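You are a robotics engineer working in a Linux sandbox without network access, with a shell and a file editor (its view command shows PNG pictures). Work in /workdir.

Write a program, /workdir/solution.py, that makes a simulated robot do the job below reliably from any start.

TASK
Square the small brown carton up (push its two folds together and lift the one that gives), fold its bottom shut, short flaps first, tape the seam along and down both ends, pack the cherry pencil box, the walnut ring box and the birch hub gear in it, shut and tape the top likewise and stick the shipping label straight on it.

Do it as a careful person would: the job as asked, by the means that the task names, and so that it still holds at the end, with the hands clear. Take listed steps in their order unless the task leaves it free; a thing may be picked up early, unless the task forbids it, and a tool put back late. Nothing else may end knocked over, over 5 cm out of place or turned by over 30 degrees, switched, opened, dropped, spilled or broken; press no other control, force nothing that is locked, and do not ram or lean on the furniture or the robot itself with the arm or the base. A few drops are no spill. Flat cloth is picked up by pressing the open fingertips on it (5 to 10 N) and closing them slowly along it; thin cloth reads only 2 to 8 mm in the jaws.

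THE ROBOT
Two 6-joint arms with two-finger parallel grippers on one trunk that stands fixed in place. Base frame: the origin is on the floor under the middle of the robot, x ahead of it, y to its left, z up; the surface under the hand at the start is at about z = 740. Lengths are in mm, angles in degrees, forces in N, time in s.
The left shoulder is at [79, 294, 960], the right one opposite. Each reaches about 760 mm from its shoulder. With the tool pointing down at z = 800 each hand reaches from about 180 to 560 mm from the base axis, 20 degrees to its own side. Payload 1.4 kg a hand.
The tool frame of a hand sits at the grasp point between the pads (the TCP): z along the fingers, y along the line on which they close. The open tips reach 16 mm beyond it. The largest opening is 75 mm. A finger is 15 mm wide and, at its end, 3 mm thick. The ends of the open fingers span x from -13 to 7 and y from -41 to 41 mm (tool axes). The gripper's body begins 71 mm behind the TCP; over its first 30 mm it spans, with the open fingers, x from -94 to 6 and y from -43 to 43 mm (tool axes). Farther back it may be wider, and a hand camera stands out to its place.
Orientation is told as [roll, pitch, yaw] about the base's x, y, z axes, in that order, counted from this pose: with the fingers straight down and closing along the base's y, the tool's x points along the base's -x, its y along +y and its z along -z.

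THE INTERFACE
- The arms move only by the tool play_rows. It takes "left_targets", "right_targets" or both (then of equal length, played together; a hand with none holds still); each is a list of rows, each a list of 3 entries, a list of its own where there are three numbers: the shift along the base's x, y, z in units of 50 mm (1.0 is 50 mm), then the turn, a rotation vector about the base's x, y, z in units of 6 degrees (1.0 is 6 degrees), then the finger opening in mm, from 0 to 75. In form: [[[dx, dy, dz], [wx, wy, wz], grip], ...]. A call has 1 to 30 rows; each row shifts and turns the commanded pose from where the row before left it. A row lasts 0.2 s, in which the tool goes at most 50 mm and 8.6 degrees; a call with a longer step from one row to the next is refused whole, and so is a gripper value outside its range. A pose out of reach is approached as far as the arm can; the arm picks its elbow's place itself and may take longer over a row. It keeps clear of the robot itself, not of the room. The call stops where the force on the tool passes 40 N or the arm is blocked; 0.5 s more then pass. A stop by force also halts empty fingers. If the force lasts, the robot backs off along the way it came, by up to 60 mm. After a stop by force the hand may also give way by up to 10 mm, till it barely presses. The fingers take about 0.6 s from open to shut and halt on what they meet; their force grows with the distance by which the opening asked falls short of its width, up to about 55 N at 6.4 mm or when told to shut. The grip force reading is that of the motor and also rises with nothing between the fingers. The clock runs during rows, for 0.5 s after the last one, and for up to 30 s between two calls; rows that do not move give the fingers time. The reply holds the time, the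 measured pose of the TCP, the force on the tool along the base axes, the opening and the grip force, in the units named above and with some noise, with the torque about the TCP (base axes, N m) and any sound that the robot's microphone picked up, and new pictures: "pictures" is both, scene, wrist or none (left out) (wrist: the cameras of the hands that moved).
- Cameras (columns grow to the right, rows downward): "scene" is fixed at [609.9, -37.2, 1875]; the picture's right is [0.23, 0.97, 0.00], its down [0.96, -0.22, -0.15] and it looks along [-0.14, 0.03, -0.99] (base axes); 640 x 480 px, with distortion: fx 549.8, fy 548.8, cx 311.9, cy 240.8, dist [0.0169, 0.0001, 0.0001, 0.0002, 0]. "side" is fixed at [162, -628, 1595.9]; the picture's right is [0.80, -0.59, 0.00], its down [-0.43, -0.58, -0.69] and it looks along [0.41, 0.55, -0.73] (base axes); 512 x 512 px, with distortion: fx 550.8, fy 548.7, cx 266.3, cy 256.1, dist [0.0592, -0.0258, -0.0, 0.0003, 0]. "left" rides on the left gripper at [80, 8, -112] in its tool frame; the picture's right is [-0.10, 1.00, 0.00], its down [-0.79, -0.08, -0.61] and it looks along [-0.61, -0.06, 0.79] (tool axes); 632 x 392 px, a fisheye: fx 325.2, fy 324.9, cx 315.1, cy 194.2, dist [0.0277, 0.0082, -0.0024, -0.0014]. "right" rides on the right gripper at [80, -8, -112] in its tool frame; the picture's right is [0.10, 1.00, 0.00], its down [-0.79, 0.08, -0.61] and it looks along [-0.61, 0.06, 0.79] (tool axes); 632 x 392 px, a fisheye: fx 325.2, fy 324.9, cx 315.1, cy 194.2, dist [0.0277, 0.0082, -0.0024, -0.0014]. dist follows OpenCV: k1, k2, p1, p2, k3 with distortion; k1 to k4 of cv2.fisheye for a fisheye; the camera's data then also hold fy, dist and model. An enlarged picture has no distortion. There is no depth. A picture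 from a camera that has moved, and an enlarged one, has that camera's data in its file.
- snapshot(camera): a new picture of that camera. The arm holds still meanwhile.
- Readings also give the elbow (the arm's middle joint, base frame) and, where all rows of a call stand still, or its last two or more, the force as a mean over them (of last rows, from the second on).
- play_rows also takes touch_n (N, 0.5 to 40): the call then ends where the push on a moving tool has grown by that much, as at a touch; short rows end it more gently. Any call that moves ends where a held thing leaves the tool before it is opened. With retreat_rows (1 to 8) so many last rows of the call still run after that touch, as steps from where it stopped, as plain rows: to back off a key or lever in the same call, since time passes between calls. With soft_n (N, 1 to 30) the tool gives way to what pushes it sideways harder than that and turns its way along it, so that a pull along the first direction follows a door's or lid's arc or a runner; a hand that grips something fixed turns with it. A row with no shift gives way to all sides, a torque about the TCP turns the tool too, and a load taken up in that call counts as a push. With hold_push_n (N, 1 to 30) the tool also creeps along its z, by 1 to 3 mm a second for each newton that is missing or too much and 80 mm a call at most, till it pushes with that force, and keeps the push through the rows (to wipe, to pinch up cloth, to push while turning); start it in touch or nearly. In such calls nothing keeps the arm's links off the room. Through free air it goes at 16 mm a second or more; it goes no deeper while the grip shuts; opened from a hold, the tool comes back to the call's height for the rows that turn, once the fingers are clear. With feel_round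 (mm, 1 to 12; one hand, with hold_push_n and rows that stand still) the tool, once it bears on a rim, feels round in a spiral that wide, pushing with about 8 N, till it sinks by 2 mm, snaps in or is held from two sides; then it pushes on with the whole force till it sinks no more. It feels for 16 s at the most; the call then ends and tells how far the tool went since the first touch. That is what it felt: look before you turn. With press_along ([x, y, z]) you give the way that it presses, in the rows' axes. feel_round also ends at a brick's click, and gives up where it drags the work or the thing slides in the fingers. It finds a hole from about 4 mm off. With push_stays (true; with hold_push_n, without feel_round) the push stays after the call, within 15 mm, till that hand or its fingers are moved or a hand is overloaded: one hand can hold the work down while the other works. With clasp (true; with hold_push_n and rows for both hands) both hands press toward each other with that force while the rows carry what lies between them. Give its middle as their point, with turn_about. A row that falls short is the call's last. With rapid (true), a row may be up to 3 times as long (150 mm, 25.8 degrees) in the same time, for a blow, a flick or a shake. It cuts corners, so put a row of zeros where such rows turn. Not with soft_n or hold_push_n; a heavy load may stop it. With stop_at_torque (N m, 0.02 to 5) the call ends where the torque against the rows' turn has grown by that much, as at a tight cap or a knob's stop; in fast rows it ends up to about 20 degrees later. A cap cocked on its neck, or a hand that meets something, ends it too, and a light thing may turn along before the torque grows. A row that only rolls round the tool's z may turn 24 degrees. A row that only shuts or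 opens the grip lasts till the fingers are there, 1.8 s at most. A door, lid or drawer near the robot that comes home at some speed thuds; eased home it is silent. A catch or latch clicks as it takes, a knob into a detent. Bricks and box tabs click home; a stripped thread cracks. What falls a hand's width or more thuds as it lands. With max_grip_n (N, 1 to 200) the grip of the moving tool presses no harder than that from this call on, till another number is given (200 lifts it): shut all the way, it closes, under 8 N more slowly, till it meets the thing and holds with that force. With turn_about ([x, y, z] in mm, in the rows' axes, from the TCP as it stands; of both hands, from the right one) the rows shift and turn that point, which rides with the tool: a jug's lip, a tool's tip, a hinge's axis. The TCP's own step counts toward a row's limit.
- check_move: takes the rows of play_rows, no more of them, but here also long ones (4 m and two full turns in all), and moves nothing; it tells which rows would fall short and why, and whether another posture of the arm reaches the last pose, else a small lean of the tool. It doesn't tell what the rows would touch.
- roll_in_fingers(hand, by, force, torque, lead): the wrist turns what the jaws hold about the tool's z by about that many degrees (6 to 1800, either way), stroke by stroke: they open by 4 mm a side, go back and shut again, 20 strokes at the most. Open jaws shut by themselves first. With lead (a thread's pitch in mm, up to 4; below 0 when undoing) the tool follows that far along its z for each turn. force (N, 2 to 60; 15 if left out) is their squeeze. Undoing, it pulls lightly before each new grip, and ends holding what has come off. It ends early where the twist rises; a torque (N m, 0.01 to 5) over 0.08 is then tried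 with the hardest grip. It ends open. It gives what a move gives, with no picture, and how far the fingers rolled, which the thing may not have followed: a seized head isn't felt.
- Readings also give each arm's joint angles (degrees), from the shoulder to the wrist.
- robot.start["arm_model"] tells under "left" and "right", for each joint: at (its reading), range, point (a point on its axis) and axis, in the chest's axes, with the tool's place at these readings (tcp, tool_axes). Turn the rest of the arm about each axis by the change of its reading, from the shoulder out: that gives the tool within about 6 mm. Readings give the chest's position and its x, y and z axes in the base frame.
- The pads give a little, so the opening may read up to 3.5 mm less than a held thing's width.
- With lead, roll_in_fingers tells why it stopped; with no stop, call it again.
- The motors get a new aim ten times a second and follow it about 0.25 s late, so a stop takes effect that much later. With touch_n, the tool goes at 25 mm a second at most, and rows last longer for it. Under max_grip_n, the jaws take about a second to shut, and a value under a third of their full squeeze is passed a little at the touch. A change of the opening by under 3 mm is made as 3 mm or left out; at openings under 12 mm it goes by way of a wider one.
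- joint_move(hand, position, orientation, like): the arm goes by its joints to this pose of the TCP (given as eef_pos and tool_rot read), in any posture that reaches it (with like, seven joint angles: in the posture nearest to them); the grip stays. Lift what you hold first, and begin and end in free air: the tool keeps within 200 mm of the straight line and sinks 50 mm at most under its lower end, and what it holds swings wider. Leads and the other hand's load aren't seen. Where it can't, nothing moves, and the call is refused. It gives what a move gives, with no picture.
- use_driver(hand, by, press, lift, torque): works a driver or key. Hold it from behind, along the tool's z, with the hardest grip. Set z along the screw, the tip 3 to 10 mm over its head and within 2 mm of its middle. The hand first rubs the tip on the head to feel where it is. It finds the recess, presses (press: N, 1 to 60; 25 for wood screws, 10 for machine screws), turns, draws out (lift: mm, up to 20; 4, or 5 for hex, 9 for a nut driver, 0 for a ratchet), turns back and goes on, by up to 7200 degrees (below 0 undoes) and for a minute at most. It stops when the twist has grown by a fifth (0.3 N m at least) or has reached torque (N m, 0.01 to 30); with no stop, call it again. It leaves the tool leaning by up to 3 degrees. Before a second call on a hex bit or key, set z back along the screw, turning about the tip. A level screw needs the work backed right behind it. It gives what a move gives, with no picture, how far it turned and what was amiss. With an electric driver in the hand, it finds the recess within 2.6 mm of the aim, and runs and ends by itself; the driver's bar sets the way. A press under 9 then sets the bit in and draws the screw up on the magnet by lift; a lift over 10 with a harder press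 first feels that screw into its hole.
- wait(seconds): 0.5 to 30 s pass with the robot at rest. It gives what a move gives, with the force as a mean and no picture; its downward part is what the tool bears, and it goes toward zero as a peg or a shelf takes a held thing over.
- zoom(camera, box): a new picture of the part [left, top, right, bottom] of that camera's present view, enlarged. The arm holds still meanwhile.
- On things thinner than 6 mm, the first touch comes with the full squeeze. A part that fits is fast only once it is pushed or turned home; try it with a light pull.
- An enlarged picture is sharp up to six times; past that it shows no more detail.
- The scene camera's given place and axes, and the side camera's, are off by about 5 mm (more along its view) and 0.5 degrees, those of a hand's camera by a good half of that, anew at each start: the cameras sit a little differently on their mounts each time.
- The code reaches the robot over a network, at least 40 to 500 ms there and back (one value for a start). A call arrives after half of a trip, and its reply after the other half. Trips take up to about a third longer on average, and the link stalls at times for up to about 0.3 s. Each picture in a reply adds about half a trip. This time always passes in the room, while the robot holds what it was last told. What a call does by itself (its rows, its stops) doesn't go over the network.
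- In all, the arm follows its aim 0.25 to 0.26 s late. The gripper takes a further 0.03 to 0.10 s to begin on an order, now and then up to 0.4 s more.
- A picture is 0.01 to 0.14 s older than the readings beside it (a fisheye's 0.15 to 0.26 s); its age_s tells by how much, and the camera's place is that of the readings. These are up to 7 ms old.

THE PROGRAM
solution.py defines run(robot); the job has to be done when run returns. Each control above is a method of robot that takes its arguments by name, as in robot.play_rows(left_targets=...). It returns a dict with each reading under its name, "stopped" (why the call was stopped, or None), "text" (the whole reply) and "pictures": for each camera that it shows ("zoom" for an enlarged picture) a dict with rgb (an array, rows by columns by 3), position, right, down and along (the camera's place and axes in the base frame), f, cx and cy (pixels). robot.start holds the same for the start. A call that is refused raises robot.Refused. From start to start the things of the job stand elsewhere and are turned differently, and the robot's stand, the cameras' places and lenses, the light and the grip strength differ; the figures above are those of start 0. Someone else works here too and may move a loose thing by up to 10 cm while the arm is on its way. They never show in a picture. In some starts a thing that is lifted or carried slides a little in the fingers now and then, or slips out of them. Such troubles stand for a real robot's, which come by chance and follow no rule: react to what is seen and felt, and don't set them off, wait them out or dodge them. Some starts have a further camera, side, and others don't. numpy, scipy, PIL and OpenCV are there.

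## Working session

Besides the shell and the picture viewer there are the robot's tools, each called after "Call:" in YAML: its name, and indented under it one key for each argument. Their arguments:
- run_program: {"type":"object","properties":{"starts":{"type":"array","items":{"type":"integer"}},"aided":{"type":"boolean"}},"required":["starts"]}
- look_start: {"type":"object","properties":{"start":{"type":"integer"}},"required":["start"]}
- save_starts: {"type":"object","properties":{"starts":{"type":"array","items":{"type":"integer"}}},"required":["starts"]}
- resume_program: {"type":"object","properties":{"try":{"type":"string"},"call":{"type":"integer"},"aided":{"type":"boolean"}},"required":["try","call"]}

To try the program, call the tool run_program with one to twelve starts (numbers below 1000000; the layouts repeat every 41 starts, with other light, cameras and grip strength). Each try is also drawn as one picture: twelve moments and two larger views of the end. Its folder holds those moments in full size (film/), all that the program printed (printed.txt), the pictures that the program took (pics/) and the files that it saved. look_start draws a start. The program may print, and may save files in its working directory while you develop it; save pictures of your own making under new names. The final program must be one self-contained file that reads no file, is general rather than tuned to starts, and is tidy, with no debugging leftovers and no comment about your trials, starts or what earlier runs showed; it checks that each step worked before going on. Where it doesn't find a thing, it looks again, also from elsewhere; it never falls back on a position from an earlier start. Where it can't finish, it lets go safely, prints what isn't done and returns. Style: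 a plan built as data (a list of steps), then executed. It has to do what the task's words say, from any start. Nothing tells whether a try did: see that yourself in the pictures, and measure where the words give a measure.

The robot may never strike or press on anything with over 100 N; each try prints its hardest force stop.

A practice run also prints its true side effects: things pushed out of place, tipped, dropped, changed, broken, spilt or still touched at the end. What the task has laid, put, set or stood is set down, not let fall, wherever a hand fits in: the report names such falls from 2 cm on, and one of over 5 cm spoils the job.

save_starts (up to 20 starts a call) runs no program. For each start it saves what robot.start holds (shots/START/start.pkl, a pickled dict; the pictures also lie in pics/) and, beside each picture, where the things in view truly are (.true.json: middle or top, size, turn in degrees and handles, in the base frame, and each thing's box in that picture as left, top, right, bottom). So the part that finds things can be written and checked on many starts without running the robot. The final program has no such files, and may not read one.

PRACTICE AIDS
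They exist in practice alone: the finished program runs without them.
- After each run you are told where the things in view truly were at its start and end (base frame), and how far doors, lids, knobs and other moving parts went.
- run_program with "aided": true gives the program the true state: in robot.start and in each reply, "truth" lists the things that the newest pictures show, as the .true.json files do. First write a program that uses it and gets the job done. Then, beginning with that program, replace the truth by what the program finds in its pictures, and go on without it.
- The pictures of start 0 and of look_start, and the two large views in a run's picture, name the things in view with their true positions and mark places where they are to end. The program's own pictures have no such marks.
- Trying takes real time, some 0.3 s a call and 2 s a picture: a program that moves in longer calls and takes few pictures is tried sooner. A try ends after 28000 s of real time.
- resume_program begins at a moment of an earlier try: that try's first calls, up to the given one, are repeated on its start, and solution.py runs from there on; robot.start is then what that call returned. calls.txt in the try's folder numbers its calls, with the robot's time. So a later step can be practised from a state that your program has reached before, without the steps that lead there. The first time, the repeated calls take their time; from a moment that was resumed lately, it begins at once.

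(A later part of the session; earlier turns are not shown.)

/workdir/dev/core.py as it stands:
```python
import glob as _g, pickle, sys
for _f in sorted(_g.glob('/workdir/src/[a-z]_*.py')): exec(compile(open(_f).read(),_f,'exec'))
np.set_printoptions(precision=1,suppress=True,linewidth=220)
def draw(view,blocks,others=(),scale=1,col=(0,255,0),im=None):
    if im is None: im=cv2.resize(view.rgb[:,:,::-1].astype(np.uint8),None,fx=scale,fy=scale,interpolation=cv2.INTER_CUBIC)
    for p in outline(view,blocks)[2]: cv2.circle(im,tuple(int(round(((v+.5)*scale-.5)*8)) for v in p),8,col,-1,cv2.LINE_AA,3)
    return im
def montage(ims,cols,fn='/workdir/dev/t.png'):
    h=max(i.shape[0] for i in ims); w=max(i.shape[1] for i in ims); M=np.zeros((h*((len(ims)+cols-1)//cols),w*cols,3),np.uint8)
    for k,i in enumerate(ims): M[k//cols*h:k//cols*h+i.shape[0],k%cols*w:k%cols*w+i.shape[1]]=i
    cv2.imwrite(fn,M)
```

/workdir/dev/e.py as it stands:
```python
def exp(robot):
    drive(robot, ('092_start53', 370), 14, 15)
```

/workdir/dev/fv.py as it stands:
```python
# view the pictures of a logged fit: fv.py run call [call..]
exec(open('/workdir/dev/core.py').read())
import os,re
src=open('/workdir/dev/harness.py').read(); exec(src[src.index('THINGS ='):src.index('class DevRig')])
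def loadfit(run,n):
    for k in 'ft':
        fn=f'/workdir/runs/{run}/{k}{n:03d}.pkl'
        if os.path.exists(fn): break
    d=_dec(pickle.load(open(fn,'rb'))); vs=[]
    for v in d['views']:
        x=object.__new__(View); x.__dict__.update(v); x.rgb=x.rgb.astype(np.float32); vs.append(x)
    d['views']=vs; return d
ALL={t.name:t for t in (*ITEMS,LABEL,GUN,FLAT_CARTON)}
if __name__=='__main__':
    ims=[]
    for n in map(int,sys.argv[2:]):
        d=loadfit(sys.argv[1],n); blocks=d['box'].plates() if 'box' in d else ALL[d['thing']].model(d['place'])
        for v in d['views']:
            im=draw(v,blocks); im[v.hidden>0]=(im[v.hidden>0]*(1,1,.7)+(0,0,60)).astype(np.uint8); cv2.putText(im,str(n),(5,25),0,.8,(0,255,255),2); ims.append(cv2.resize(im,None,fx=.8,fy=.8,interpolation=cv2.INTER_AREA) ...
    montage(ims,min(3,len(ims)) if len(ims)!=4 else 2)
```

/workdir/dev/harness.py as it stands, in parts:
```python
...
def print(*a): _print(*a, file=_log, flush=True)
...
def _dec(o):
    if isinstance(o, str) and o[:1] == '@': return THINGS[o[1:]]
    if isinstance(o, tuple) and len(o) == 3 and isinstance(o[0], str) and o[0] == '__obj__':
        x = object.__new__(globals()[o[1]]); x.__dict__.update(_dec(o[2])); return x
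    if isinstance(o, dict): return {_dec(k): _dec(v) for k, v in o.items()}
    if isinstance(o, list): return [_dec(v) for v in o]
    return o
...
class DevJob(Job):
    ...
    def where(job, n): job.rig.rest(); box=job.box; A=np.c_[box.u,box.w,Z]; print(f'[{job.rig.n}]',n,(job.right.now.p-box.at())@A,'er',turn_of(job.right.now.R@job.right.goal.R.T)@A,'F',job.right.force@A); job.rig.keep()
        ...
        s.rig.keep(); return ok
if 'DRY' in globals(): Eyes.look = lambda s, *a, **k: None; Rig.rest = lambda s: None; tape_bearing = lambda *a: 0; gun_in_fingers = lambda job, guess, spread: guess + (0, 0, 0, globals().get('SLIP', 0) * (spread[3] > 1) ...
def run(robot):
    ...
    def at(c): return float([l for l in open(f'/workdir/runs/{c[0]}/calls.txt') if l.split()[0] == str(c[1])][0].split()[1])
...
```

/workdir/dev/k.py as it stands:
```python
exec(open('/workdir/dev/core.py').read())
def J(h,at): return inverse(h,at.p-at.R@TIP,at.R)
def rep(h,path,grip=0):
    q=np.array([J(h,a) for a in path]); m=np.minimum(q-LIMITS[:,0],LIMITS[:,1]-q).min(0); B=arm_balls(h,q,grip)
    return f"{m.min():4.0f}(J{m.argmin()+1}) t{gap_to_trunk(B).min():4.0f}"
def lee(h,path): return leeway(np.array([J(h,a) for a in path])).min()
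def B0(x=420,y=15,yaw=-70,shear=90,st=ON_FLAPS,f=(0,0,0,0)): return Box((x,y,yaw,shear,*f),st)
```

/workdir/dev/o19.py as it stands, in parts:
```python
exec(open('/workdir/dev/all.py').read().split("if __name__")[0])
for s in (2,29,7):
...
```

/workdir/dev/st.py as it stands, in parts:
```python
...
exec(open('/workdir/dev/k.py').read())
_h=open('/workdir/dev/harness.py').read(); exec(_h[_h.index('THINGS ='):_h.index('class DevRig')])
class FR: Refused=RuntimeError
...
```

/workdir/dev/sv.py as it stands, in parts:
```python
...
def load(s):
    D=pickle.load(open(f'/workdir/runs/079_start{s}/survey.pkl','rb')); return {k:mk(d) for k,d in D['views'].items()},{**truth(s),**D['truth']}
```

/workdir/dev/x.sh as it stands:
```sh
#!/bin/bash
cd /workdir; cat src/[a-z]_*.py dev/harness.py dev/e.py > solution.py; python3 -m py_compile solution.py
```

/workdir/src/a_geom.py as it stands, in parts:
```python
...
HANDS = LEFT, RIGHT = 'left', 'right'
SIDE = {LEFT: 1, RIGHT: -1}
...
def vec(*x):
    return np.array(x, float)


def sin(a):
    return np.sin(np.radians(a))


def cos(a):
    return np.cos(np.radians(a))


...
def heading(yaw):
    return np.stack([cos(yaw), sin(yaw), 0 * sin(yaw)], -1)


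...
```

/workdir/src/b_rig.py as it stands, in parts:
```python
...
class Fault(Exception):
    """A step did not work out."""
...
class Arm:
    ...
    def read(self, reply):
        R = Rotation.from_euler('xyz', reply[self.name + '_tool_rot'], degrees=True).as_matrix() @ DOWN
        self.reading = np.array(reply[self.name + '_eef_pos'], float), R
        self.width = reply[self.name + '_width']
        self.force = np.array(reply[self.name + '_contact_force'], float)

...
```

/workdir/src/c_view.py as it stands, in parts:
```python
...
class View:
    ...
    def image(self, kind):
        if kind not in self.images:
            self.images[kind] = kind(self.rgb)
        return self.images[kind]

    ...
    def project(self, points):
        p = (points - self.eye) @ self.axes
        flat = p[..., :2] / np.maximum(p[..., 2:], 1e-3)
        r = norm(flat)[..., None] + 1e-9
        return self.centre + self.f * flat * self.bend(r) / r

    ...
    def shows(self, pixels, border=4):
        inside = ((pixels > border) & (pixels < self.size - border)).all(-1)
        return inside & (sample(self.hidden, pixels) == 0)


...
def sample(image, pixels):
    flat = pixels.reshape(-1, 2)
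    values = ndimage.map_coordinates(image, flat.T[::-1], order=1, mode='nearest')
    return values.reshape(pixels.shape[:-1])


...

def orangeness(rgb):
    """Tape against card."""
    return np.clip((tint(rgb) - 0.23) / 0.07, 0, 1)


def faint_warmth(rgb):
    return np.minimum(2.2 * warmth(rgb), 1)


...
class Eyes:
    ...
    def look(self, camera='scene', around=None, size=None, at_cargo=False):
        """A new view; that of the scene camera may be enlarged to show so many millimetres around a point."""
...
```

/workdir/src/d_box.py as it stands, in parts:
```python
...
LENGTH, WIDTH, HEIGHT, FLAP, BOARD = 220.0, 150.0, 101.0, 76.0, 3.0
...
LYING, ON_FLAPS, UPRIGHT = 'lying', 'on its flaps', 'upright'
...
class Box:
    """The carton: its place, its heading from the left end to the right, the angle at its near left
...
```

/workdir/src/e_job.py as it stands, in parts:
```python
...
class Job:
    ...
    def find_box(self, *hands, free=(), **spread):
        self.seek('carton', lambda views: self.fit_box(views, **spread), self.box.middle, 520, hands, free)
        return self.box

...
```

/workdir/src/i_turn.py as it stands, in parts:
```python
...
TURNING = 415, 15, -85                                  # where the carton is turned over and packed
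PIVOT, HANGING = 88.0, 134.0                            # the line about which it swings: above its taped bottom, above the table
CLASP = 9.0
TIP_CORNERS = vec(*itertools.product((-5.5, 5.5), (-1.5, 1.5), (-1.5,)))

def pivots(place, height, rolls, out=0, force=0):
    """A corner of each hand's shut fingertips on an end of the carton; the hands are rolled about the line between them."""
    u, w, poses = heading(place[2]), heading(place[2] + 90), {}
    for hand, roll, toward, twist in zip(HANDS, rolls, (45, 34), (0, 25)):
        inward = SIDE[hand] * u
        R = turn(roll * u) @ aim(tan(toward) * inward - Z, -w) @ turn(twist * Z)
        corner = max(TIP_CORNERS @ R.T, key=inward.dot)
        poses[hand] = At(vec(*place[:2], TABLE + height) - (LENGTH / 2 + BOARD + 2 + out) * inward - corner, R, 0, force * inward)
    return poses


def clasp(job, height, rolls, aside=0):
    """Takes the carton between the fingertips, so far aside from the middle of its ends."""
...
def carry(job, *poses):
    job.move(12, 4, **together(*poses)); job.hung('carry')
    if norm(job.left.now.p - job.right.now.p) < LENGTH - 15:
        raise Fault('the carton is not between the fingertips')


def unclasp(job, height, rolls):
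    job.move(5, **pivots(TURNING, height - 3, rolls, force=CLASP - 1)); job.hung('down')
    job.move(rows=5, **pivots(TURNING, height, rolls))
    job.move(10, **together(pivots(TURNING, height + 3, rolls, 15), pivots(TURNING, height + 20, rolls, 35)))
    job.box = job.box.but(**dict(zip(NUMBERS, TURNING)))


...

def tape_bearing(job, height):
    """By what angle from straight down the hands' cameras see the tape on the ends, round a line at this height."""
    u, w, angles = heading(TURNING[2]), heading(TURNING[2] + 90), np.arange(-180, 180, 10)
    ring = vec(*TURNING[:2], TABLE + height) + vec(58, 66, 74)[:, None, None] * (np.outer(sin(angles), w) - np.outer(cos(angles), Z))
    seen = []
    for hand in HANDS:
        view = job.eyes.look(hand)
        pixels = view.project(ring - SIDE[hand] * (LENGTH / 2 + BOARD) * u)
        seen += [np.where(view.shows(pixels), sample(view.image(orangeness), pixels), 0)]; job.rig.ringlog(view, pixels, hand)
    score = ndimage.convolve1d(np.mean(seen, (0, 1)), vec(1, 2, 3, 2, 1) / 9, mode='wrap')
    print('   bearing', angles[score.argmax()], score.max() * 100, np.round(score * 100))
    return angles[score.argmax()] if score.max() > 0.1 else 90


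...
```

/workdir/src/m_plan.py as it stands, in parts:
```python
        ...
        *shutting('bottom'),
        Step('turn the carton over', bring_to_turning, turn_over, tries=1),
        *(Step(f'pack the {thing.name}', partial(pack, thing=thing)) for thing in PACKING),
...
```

View /workdir/dev/t.png

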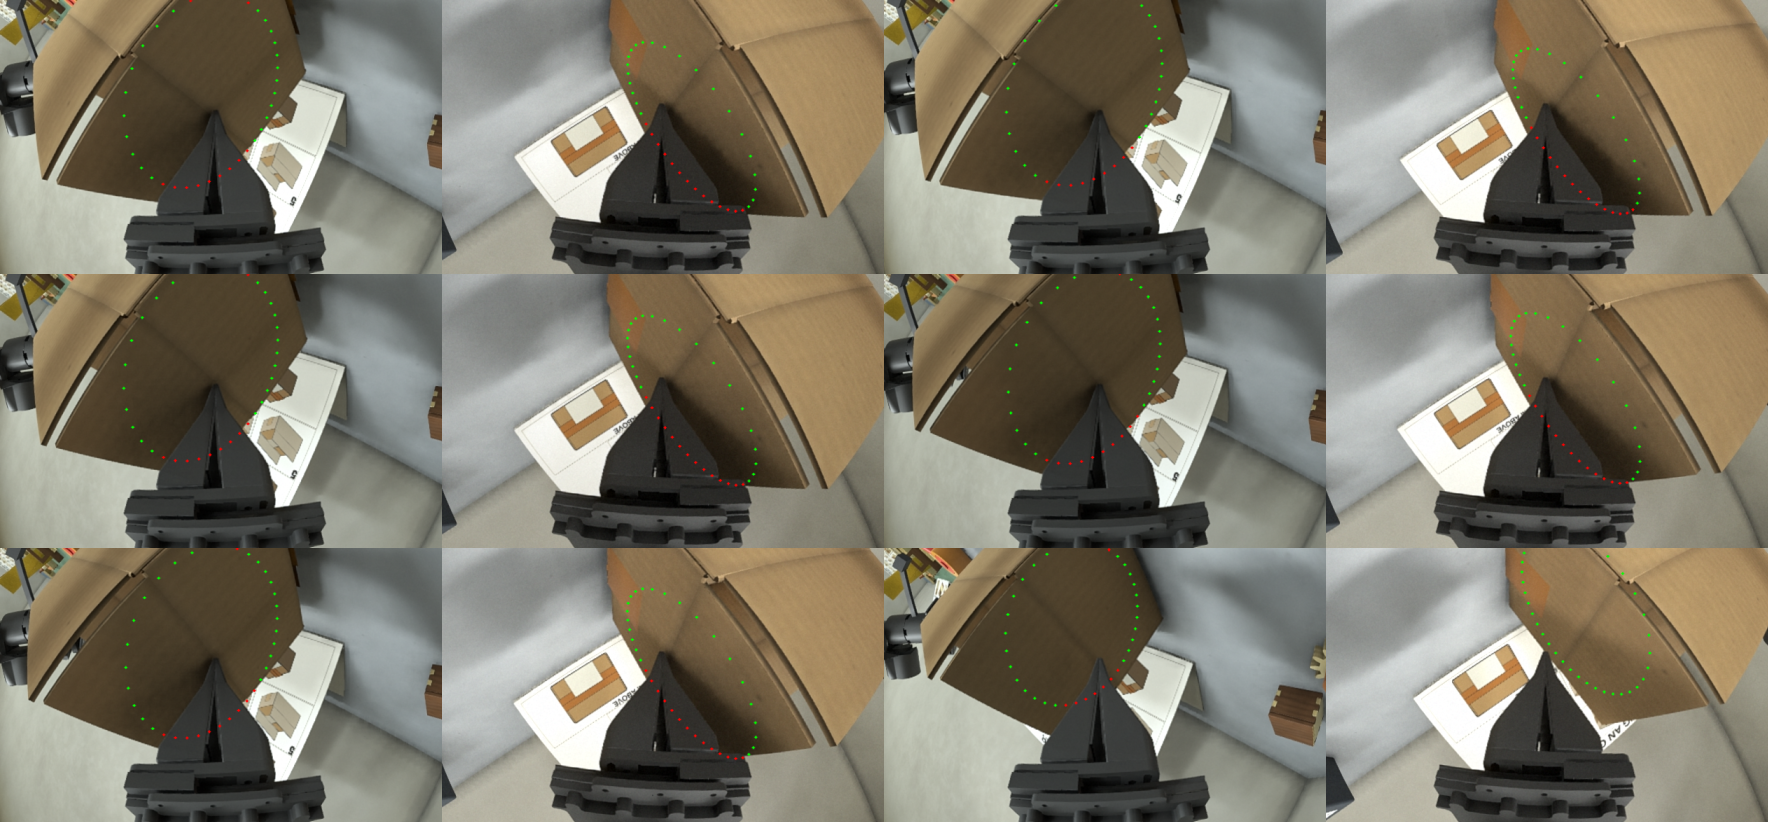

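```bash
cd /workdir; grep -h "span" runs/093_start53/log.txt runs/095_start53/log.txt | cut -c1-200; grep -A3 -E "\] (clasp|up|hanging|down|there)" runs/092_start56/log.txt runs/092_start66/log.txt -h| grep -v "^--" | cut -c1-150 | head -60
```

```text
[380] clasp d=[-79.8 37.8] tilt 90 across 3 from bottom 91 flaps -1.0 0.9 span 233 z 829 827 F [-3.6 9.4 1] [1.6 -9.3 2.7]
[382] 115 (5, 16) d=[-82.6 29] tilt 85 across 3 from bottom 90 flaps -1.0 0.9 span 232 z 856 848 F [-1.4 8.2 -3.2] [5.4 -7.2 -2.1]
[384] 142 (10, 20) d=[-85 22] tilt 81 across 4 from bottom 89 flaps -1.0 0.9 span 232 z 884 874 F [4.3 9.3 -0.3] [6.9 -9 -2.2]
[386] 142 (25, 32) d=[-59.7 -67.8] tilt 16 across 5 from bottom 92 flaps -1.0 0.9 span 233 z 885 873 F [3.7 7.9 -0.7] [6.9 -7.7 -2]
[388] 142 (45, 48) d=[78.8 -68.5] tilt 80 across -11 from bottom 135 flaps 2.4 0.9 span 232 z 886 873 F [3.8 7.1 -0.5] [6.3 -7.7 -2.7]
[390] 140 (25, 60) d=[76.4 -68.1] tilt 80 across 10 from bottom 107 flaps 2.4 0.9 span 233 z 889 870 F [-4.4 7.2 0.4] [0.4 -9 1.9]
[392] 140 (45, 40) d=[77.3 -65.5] tilt 82 across 9 from bottom 108 flaps 3.9 0.9 span 233 z 881 882 F [3.6 6.5 -1.3] [-2.6 -6.6 0]
[394] 140 (30, 50) d=[76.1 -67.9] tilt 81 across 9 from bottom 109 flaps 3.2 0.9 span 232 z 894 864 F [-5.4 5.6 0.8] [5.2 -6.6 -3.5]
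[396] down d=[85.5 -48.9] tilt 90 across 8 from bottom 102 flaps 2.2 0.9 span 232 z 837 845 F [-1.2 10.2 5.4] [-4.5 -10.9 5.9]
[380] clasp d=[-79.1 34.2] tilt 90 across 2 from bottom 88 flaps -1.0 0.9 span 232 z 831 832 F [-4.7 10.8 0.8] [4.6 -10.1 0.7]
[382] 140 (10, 20) d=[-83.6 18.1] tilt 80 across 2 from bottom 86 flaps -1.0 0.9 span 232 z 882 869 F [2.5 10.8 -0.1] [6.4 -10.4 -1.6]
[384] 140 (45, 48) d=[-79.2 -24.7] tilt 51 across 0 from bottom 84 flaps -1.0 0.9 span 233 z 884 868 F [3 10.5 -0.9] [5.6 -10.9 -3.3]
[386] 140 (25, 60) d=[-80.9 -34.3] tilt 46 across 5 from bottom 85 flaps -1.0 0.9 span 233 z 898 864 F [-3.8 9.1 1.7] [-0.1 -10.2 1.9]
[388] 140 (45, 40) d=[82 -12.5] tilt 109 across -4 from bottom 92 flaps -1.0 0.9 span 234 z 881 880 F [2.5 8.8 -0.9] [-3.2 -9.3 -0.4]
[390] 140 (30, 50) d=[79.4 -26] tilt 100 across -3 from bottom 93 flaps -1.0 0.9 span 233 z 902 856 F [-3 8 0.6] [3.6 -8.4 -4.1]
[392] down d=[75.2 -37.1] tilt 90 across -2 from bottom 91 flaps -1.0 0.9 span 233 z 825 835 F [-1 11.9 2.6] [-3.5 -11.2 4.2]
[100] up t=195.3
    l p=[416.8 218.8 740.1] e=[0.4 0.5 0.5] er=[0.1 -0.2 -0.2] F=[-1.4 6.9 19.2] w=0.0 q=[ -2  46 102  30  60   4]
    r p=[438.5 -17.9 879.8] e=[-0.3 1.1 7.4] er=[-0 -0.5 0.3] F=[5.7 0.4 2.6] w=0.0 q=[28 54 50 69 75 24]
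    C [431.0, 104.0, 743.0] yaw -84.0 tilt 0 bbf=0 fbf=0 lbf=0 rbf=0 btf=0 ltf=0 rtf=-0 bw=93 lw=87 rw=87
[299] down [-126.4 1.4 -47.6] er [0.2 0 0.1] F [-5 -1.1 -1.2]
   [301] >> ['heard: snap']
[302] 22 [-142.1 1.6 -53] er [0 0.7 0.9] F [-2.5 4.2 -3.6]
    C [378.0, -95.0, 866.0] yaw -44.0 tilt 90 bbf=90 fbf=90 lbf=90 rbf=90 btf=2 ltf=-1 bw=91 lw=89 rw=89
[332] clasp t=605.1
    l p=[348.7 43.9 856.4] e=[-0.4 0.5 -1.2] er=[0.2 -0.1 0.1] F=[-6.8 5.7 -0.7] w=0.0 q=[ 30   6 145 -15  79  83]
    r p=[517.4 -117.5 862.4] e=[0.2 -0.7 0.1] er=[-0.1 0.2 -0.2] F=[7 -5 -1.5] w=0.0 q=[  4  51  78  30  25 -24]
    C [379.0, -94.0, 867.0] yaw -43.0 tilt 90 bbf=90 fbf=90 lbf=90 rbf=90 ftf=-0 ltf=-1 rtf=1 bw=91 lw=89 rw=89
[334] there t=609.2
    l p=[416.9 131.1 866.1] e=[6.5 1 -2.8] er=[0.2 -1.5 0.3] F=[-5 4.2 -0.1] w=0.0 q=[  6  30 102  38  46  15]
    r p=[425.6 -102.5 866.4] e=[-5.1 -1.2 -4.4] er=[-0.8 0.6 0.9] F=[4 -6 -3] w=0.0 q=[ 13  19 122   0  61  33]
    C [340.0, 11.0, 879.0] yaw -87.0 tilt 94 bbf=90 fbf=90 lbf=90 rbf=90 btf=1 ltf=-1 rtf=1 bw=91 lw=89 rw=89
[336] down t=611.1
    l p=[408.4 129.9 855.9] e=[-2.1 -0.2 1] er=[-0.3 -0.3 -0.8] F=[-0.1 8.1 4.2] w=0.0 q=[  6  31 103  35  46  15]
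    r p=[429.5 -102.1 860.3] e=[-1.2 -0.8 3.5] er=[-0.4 -0 0] F=[0.1 -6.5 5.7] w=0.0 q=[ 13  21 124  -3  61  33]
    C [339.0, 9.0, 866.0] yaw -85.0 tilt 90 bbf=90 fbf=90 lbf=90 rbf=90 btf=2 ltf=-1 rtf=1 bw=91 lw=89 rw=89
[351] clasp t=630.3
    l p=[402.5 128.2 823.3] e=[-0.2 -1.5 0.5] er=[-0.2 -0 -0.2] F=[-3.8 6.1 1.5] w=0.0 q=[  6  34 108  28  46  15]
    r p=[433.8 -101.1 822.6] e=[1.6 -0.3 -0.1] er=[0.2 -0.3 -0.1] F=[-1.6 -6.1 -1.3] w=0.0 q=[ 12  37 101  25  58  34]
    C [340.0, 9.0, 867.0] yaw -85.0 tilt 90 bbf=90 fbf=90 lbf=90 rbf=90 btf=2 ltf=-1 rtf=1 bw=91 lw=89 rw=89
[353] up t=633.9
    l p=[403.9 129.4 894.8] e=[-6.4 -0.7 -7.6] er=[0.4 2 -0.3] F=[4.2 5.9 -0.1] w=0.0 q=[ 10   2 140 -15  56  13]
    r p=[424.5 -101 893.2] e=[-6 0.3 -7.8] er=[-0.8 1.9 0.5] F=[4.3 -6 -1.2] w=0.0 q=[ 14  11 132 -14  63  32]
    C [519.0, 21.0, 882.0] yaw -88.0 tilt 119 bbf=90 lbf=90 rbf=90 btf=1 ftf=-0 ltf=6 rtf=1 bw=91 lw=89 rw=89
[355] hanging t=640.1
    l p=[404.1 127.6 887.3] e=[-6.6 -2.4 -4.1] er=[-0.2 1.5 -0.8] F=[3.4 4.9 -0.9] w=0.0 q=[  9   7 133  -4  54  14]
    r p=[428.2 -98.7 891.1] e=[-2.4 2.6 0.4] er=[0.6 -0.3 0.9] F=[-4.5 -5.5 -0.2] w=0.0 q=[ 14  13 130 -12  62  32]
    C [487.0, 19.0, 799.0] yaw -84.0 tilt 78 bbf=90 lbf=90 rbf=90 btf=1 ftf=-0 ltf=9 rtf=2 bw=91 lw=89 rw=89
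[357] down t=643.7
    l p=[410.4 127 835.9] e=[-0.4 -3.1 3] er=[-1.1 0.1 -0.3] F=[-0.7 5.1 1.6] w=0.0 q=[  8  18 133 -11  53  15]
    r p=[441.5 -102.6 844.8] e=[10.9 -1.3 12.1] er=[0.7 -2.6 -0.8] F=[-0.6 -5.4 5.7] w=0.0 q=[ 14  23 134 -26  62  32]
    C [511.0, 25.0, 792.0] yaw -83.0 tilt 90 bbf=90 lbf=90 rbf=90 btf=1 ftf=-0 ltf=1 rtf=2 bw=91 lw=89 rw=89
[393] down t=698.5
    l p=[465.6 -57.2 762.7] e=[-0.6 -0.5 3] er=[0.3 -0.2 -0.5] F=[-1.1 0.3 4.1] w=54.1 q=[ 39  49  90   7  75 -45]
    C [508.0, 21.0, 792.0] yaw -82.0 tilt 90 bbf=90 fbf=90 lbf=90 rbf=90 btf=1 ftf=-0 rtf=-1 bw=91 lw=89 rw=89
    C [508.0, 21.0, 792.0] yaw -82.0 tilt 90 bbf=90 fbf=90 rbf=90 btf=1 ftf=-0 ltf=1 rtf=-1 bw=91 rw=89
[428] down t=754.6
    l p=[464.5 -24.2 774.8] e=[0.4 0.4 1] er=[0.5 0.4 0] F=[-1.3 0.6 3.3] w=51.0 q=[ 42  51  77  30  92 -42]
    C [508.0, 21.0, 792.0] yaw -82.0 tilt 90 bbf=90 fbf=90 lbf=90 rbf=90 btf=1 ftf=-0 rtf=-2 bw=91 lw=89 rw=89
    C [509.0, 20.0, 792.0] yaw -82.0 tilt 90 bbf=90 fbf=90 rbf=90 btf=1 ftf=-0 ltf=1 rtf=-2 bw=91 rw=89
[472] down t=823.7
    l p=[406.2 -62 773.4] e=[-5.4 4 3.2] er=[0.4 0.5 -0.1] F=[1.4 -1.4 5.9] w=47.3 q=[ 38  53  77  30  59 -35]
    C [509.0, 20.0, 792.0] yaw -82.0 tilt 90 bbf=90 fbf=90 lbf=90 rbf=90 btf=1 ftf=-0 rtf=-2 bw=91 lw=89 rw=89
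    C [509.0, 20.0, 792.0] yaw -82.0 tilt 90 bbf=90 fbf=90 rbf=90 btf=1 ftf=-0 ltf=1 rtf=-2 bw=91 rw=89
[602] down [-126 1.1 -46.9] er [1 0.6 -0] F [-5.8 -0.9 -1.6]
   [604] >> ['heard: snap, rip, snap, rip, snap']
[605] 22 [-139.1 -1.6 -50.9] er [-0 0.4 0.1] F [-1.4 4.5 -4.3]
    C [488.0, 6.0, 792.0] yaw -41.0 tilt 90 bbf=90 fbf=90 lbf=90 btf=90 ftf=90 ltf=90 rtf=90 bw=91 lw=89 rw=89
[99] up t=174.8
    l p=[405.4 168.4 740.5] e=[0.6 0.7 0.8] er=[0.1 -0 -0.3] F=[1 7.2 17.1] w=0.0 q=[  7  43 107  25  60  11]
    r p=[422.4 -63.9 894.1] e=[5 -1 21.7] er=[0.7 -2.1 0] F=[5 -1.8 6.1] w=0.0 q=[24 38 76 59 75 22]
    C [416.0, 57.0, 743.0] yaw -87.0 tilt 1 bbf=0 fbf=0 lbf=0 rbf=0 btf=-1 ltf=0 rtf=0 bw=93 lw=87 rw=87
[356] down [-125.9 2 -48.5] er [0.5 -0.1 -0.1] F [-5.5 -0.9 -0.9]
   [358] >> ['heard: snap']
[359] 22 [-142.6 1.6 -53.8] er [0.3 0.4 0.8] F [-3 4.1 -3.6]
    C [374.0, -110.0, 866.0] yaw -45.0 tilt 90 bbf=90 fbf=90 lbf=90 rbf=90 btf=1 ltf=-1 bw=90 lw=90 rw=90
```

```bash
cd /workdir; cat > dev/t1.py <<'E'
import sys; sys.argv=sys.argv[:1]; __name__='x'
exec(open('/workdir/dev/fv.py').read())
import glob
u, w, angles = heading(TURNING[2]), heading(TURNING[2] + 90), np.arange(-180, 180, 10)
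for fn in sorted(glob.glob('/workdir/runs/096_start53/r*.pkl'))[::1]:
    d=_dec(pickle.load(open(fn,'rb'))); v=object.__new__(View); v.__dict__.update(d['view']); v.rgb=v.rgb.astype(np.float32); h=d['hand']
    z={LEFT:888,RIGHT:856}[h] if int(fn[-7:-4])<414 else 828
    ring = vec(*TURNING[:2], z) + vec(62, 70, 78)[:, None, None] * (np.outer(sin(angles), w) - np.outer(cos(angles), Z)) - SIDE[h]*113*u
    px=v.project(ring); t=np.where(v.shows(px),sample(v.image(tint),px),0)
    print(fn[-8:],h[0],np.round(100*t.mean(0)).astype(int).tolist())
E
python3 dev/t1.py | tr -d ','
```

```text
r391.pkl l [0 8 12 18 18 18 13 17 17 16 17 11 11 6 11 12 18 18 18 17 17 17 17 17 17 12 1 0 0 0 0 0 0 0 0 0]
r392.pkl r [0 6 17 17 16 16 17 17 16 17 17 17 11 15 26 24 20 13 11 12 16 15 13 12 13 15 0 0 0 0 0 0 0 0 0 0]
r396.pkl l [0 7 12 18 18 18 17 17 17 16 16 10 6 6 6 12 18 17 17 17 17 17 17 17 17 10 6 0 0 0 0 0 0 0 0 0]
r397.pkl r [0 2 17 17 16 16 16 17 17 17 17 17 17 26 26 24 21 10 11 14 16 15 14 13 14 5 0 0 0 0 0 0 0 0 0 0]
r401.pkl l [0 7 7 12 18 18 13 16 12 17 16 11 6 6 6 12 18 18 18 18 18 17 17 17 18 11 1 0 0 0 0 0 0 0 0 0]
r402.pkl r [0 5 17 18 16 16 16 17 17 17 17 17 11 12 27 25 22 18 11 14 17 16 14 13 12 13 0 0 0 0 0 0 0 0 0 0]
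r406.pkl l [0 7 7 13 18 18 18 18 17 17 16 11 12 11 12 12 18 18 18 18 18 17 18 18 17 12 0 0 0 0 0 0 0 0 0 0]
r407.pkl r [0 5 17 17 16 16 17 17 17 17 17 17 11 11 14 25 22 19 14 11 14 17 17 15 13 13 0 0 0 0 0 0 0 0 0 0]
r411.pkl l [0 6 7 12 18 18 18 17 17 17 16 11 11 11 12 12 18 18 18 18 18 17 17 17 17 11 0 0 0 0 0 0 0 0 0 0]
r412.pkl r [0 6 17 17 16 16 16 17 17 16 17 17 11 11 19 24 22 18 12 11 13 17 16 13 11 11 0 0 0 0 0 0 0 0 0 0]
r418.pkl l [17 17 18 17 18 18 17 18 16 12 6 6 0 0 0 6 12 18 18 18 18 18 18 18 18 18 18 0 0 0 0 0 0 0 18 18]
r419.pkl r [18 18 18 18 17 16 17 16 16 6 0 0 0 0 0 0 0 6 25 24 24 23 19 18 18 18 18 6 11 12 18 18 18 18 18 18]
```

```bash
cd /workdir; python3 - <<'E'
s=open('src/i_turn.py').read()
a=s.index('def tape_bearing(')
s=s[:a]+'''def tape_is_up(job, hand):
    """Whether the hand's camera sees the tape's colour high on the end before it, rather than low."""
    view = job.eyes.look(hand)
    low, high = (np.median(sample(view.image(tint), view.project(np.array(
        [job.box.at(-SIDE[hand] * (LENGTH / 2 + BOARD), across, up) for across in range(-12, 13, 4)])))) for up in (-82, 56))
    print('   tape', hand, low * 100, high * 100)
    return high > max(low + 0.04, 0.22)


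def turn_over(job):
    """Lifts the carton between two fingertips near its open rim, so that its taped bottom swings down by its weight.
    Rolling the hands against each other frees it where it sticks."""
    start = clasp(job, FLAP + HEIGHT + BOARD - PIVOT, (0, 12), 5)
    carry(job, pivots(start, HANGING, (10, 20), force=CLASP), pivots(TURNING, HANGING, (45, 48), force=CLASP))
    for force in (CLASP, CLASP - 1):
        carry(job, *(pivots(TURNING, HANGING, rolls, force=force) for rolls in ((25, 60), (45, 40), (30, 48))))
    unclasp(job, PIVOT, (30, 48))
    job.box = Box((*TURNING, 90, 0, 0, 0, 0), UPRIGHT)
    job.find_box(*HANDS, shear=3, left=5, right=5)
    if any(tape_is_up(job, hand) for hand in HANDS):
        raise Fault('the carton is still bottom up')
'''
s=s.replace("PIVOT, HANGING = 88.0, 134.0                            # the line about which it swings: above its taped bottom, above the table\nCLASP = 9.0\n",
"""PIVOT, CLASP = 88.0, 9.0                                # how far from its taped bottom it is clasped to swing, and how hard
HANGING = vec(128, 146)                                 # each hand's height for that: the left rides up, the right down
""")
s=s.replace("""    for hand, roll, toward, twist in zip(HANDS, rolls, (45, 34), (0, 25)):""","""    for hand, up, roll, toward, twist in zip(HANDS, height * np.ones(2), rolls, (45, 34), (0, 25)):""").replace("TABLE + height) -","TABLE + up) -")
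open('src/i_turn.py','w').write(s)
s=open('src/c_view.py').read()
a=s.index('def orangeness'); b=s.index('def faint_warmth')
s=s[:a]+s[b:]
open('src/c_view.py','w').write(s)
s=open('src/m_plan.py').read()
s=s.replace("bring_to_turning, turn_over, tries=1)","bring_to_turning, turn_over)")
open('src/m_plan.py','w').write(s)
for f in ('dev/harness.py','dev/all.py'):
    s=open(f).read().replace('tape_bearing','tape_is_up'); open(f,'w').write(s)
E
cat src/j_pack.py; grep -n "Could\|GAVE" runs/092_start66/log.txt runs/092_start74/log.txt runs/092_start41/log.txt | cut -c1-200
```

```text
# ----------------------------------------------------------------------------- packing

def across(hand, thing, lean, x=0, tilt=0):
    """A hold across a thing, the fingers leaning along it, and tilted if need be."""
    return Hold(hand, thing, (x + 7 * sin(lean), 0, GRIP_HEIGHT[thing] + 7 * abs(sin(lean)) + 24 * abs(sin(tilt))),
                turn(tilt * X) @ aim(tan(lean) * X - Z, -X), worth=25 - 1.2 * abs(tilt))


def all_holds(hand, thing):
    holds = [across(hand, thing, lean, x, tilt) for lean in (0, 20, 35, 48, -15) for x in (0, -40, 40) if abs(x) < thing.span / 3
             for tilt in ((0,) if thing is GEAR else (0, -19, 19))]
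    by_hub = [Hold(hand, GEAR, (4, 0, 20), turn(a * Z) @ tool(0, lean), 25, 3) for a in (0, 15) for lean in (-15, 46, 49, 52)]
    return holds + by_hub * (thing is GEAR)


GRIP_HEIGHT = {PENCIL_BOX: 13, RING_BOX: 17, GEAR: 1}
PACKING = {GEAR: (across(LEFT, GEAR, 35), (77, 28), 14),                # the hold, the fingertips' place in the carton, their tilt
           RING_BOX: (across(LEFT, RING_BOX, 16, 20), (39, 30), 16),
           PENCIL_BOX: (across(LEFT, PENCIL_BOX, 35, 42), (72, -28), -12)}
FLOOR = TABLE + 2.5 * BOARD


def in_the_way(job):
    """Where the carton and the hands at it will sweep over the table, as long as it is still to be formed."""
    if job.box.stance == UPRIGHT:
        return []
    return [*(lying(*place, (390, 270, 60)) for place in np.linspace(job.box.numbers[:3], job.opening_place, 6)[1:]),
            lying(*job.opening_place, (530, 140, 60)), lying(*job.spot, WORK_YAW, (300, 230, 60)),
            lying(*FORMING[:2], FORMING[2] + 10, (430, 250, 60)), lying(*TURNING, (330, 220, 60))]


def lies_ready(job, thing, place):
    """Whether the thing is out of the carton's way there, and the left hand can take it for packing."""
    box = job.box if job.box.stance == UPRIGHT else Box((*(TURNING + 15 * Y), 90, 0, 0, 0, 0), UPRIGHT)
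    blocks = job.things(thing) + job.walls() + box.plates()
    return all(block.gap(thing.cover(place)) > 8 for block in in_the_way(job)) and any(
        PACKING[thing][0].ease(job, place + (0, 0, a), blocks) > 3 for a in range(0, 360, thing.period))


def lay_ready(job, thing):
    """Moves a thing, if need be from one hand to the other, to where it lies ready."""
    holds = {hand: all_holds(hand, thing) for hand in HANDS}
    for _ in range(3):
        blocks, start = job.blocks(thing), job.places[thing]
        if lies_ready(job, thing, start):
            return
        hand = LEFT if easiest(job, holds[LEFT]) else RIGHT
        job.park(OTHER[hand])
        hold = pick(job, *holds[hand])
        places = [vec(x, y, a) for x in range(240, 660, 20) for y in range(-100, 480, 20) for a in range(-90, 91, 30)]
        for place in sorted(places, key=lambda p: norm((p - (420, 330, 0)) * (1, 1, 0.3))):
            balls = thing.cover(place)
            if (job.margin(balls[:, :3]).min() > 55 and hold.ease(job, place, blocks) > 0 and min(block.gap(balls) for block in blocks) > 35
                    and (hand == RIGHT or lies_ready(job, thing, place))):
                break
        else:
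            place = start
        put(job, hold, place)
    raise Fault(f'there is no good place for the {thing.name}')


def make_room(job):
    for thing in sorted(ITEMS, key=lambda item: -job.places[item][1]):
        lay_ready(job, thing)
    job.park(*HANDS)


def pack(job, thing):
    """Sets a thing down in the carton; the hand leans so that it and its camera pass between the flaps."""
    hold, place, tilt = PACKING[thing]

    def inside(up):
        box = job.box
        height = FLOOR + hold.tip[2] * cos(tilt) + thing.width / 2 * abs(sin(tilt)) + up
        return At(box.at(*place) * LEVEL + height * Z, turn(tilt * box.u) @ hold.at((0, 0, box.yaw)).R, None, STILL)

    lay_ready(job, thing)
    pick(job, hold)
    job.go(left=inside(195))
    check_hold(job, hold)
    job.find_box(LEFT, shear=2)
    job.move(15, left=inside(150))
    for up in (110, 55):
        job.rig.settle(LEFT)
        job.move(8, left=inside(up)); job.rig.show(f'in {up}', [LEFT]); job.rig.seen()
    job.move(6, left=inside(1)); job.rig.show('down', [LEFT]); job.rig.seen(); job.rig.dlook('side', job.box.at(), 330, 'in')
    job.rig.rest()
    if job.left.now.p[2] > inside(14).p[2]:
        raise Fault(f'the {thing.name} does not reach the bottom of the carton')
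    release(job, hold, 10)
    job.packed.append(thing)
    job.move(10, left=inside(185)); job.rig.seen()
runs/092_start66/log.txt:94:Could not turn the tape gun for the taping: the move was cut short: stopped in row 1 (right hand): the force on the tool passed its limit at 40 N (the readings are from aft
runs/092_start66/log.txt:362:Could not put the tape gun back: the move was cut short: stopped in row 1 (right hand): the force on the tool passed its limit at 40 N (the readings are from after the sto
runs/092_start66/log.txt:368:Could not put the tape gun back: the move was cut short: stopped in row 1 (right hand): the force on the tool passed its limit at 40 N (the readings are from after the sto
runs/092_start66/log.txt:374:Could not put the tape gun back: the move was cut short: stopped in row 2 (right hand): the force on the tool passed its limit at 40 N (the readings are from after the sto
runs/092_start66/log.txt:375:== GAVE UP
runs/092_start74/log.txt:13:Could not move the goods out of the way: the ring box is out of reach.
runs/092_start74/log.txt:16:Could not move the goods out of the way: the ring box is out of reach.
runs/092_start74/log.txt:19:Could not move the goods out of the way: the ring box is out of reach.
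runs/092_start74/log.txt:20:== GAVE UP
runs/092_start41/log.txt:122:Could not fold the bottom shut, short flaps first, and take the tape gun: the near flap does not give.
runs/092_start41/log.txt:209:Could not turn the carton over: the right arm cannot reach there.
runs/092_start41/log.txt:210:== GAVE UP
```

```bash
cd /workdir; printf 'def exp(robot):\n    drive(robot)\n' > dev/e.py; dev/x.sh; python3 dev/all.py | cut -c1-260 | grep -v "|  $" | sed 's/^\(..\)[^|]*|/\1 |/'
```

```text
 4 | make_room l:wall=6 
 5 | make_room l:wall=8 | pack l:wall=8 
 7 | make_room ltrunk=7 
12 | make_room l:wall=9 | turn_gun r:labe=3 
13 | make_room lJ4=-23 FAULT make_room: reach
14 | make_room l:ring=7 
15 | turn_gun r:labe=0 
20 | make_room l:penc=8 
21 | return_gun rtrunk=10 
24 | pack l:penc=8 
25 | make_room l:penc=5 | stand_on_flaps C:plac=9 
27 | make_room l:ring=7 l:penc=8 
33 | make_room l:wall=6 | turn_gun r:labe=1 
34 | return_gun rtrunk=9 
```

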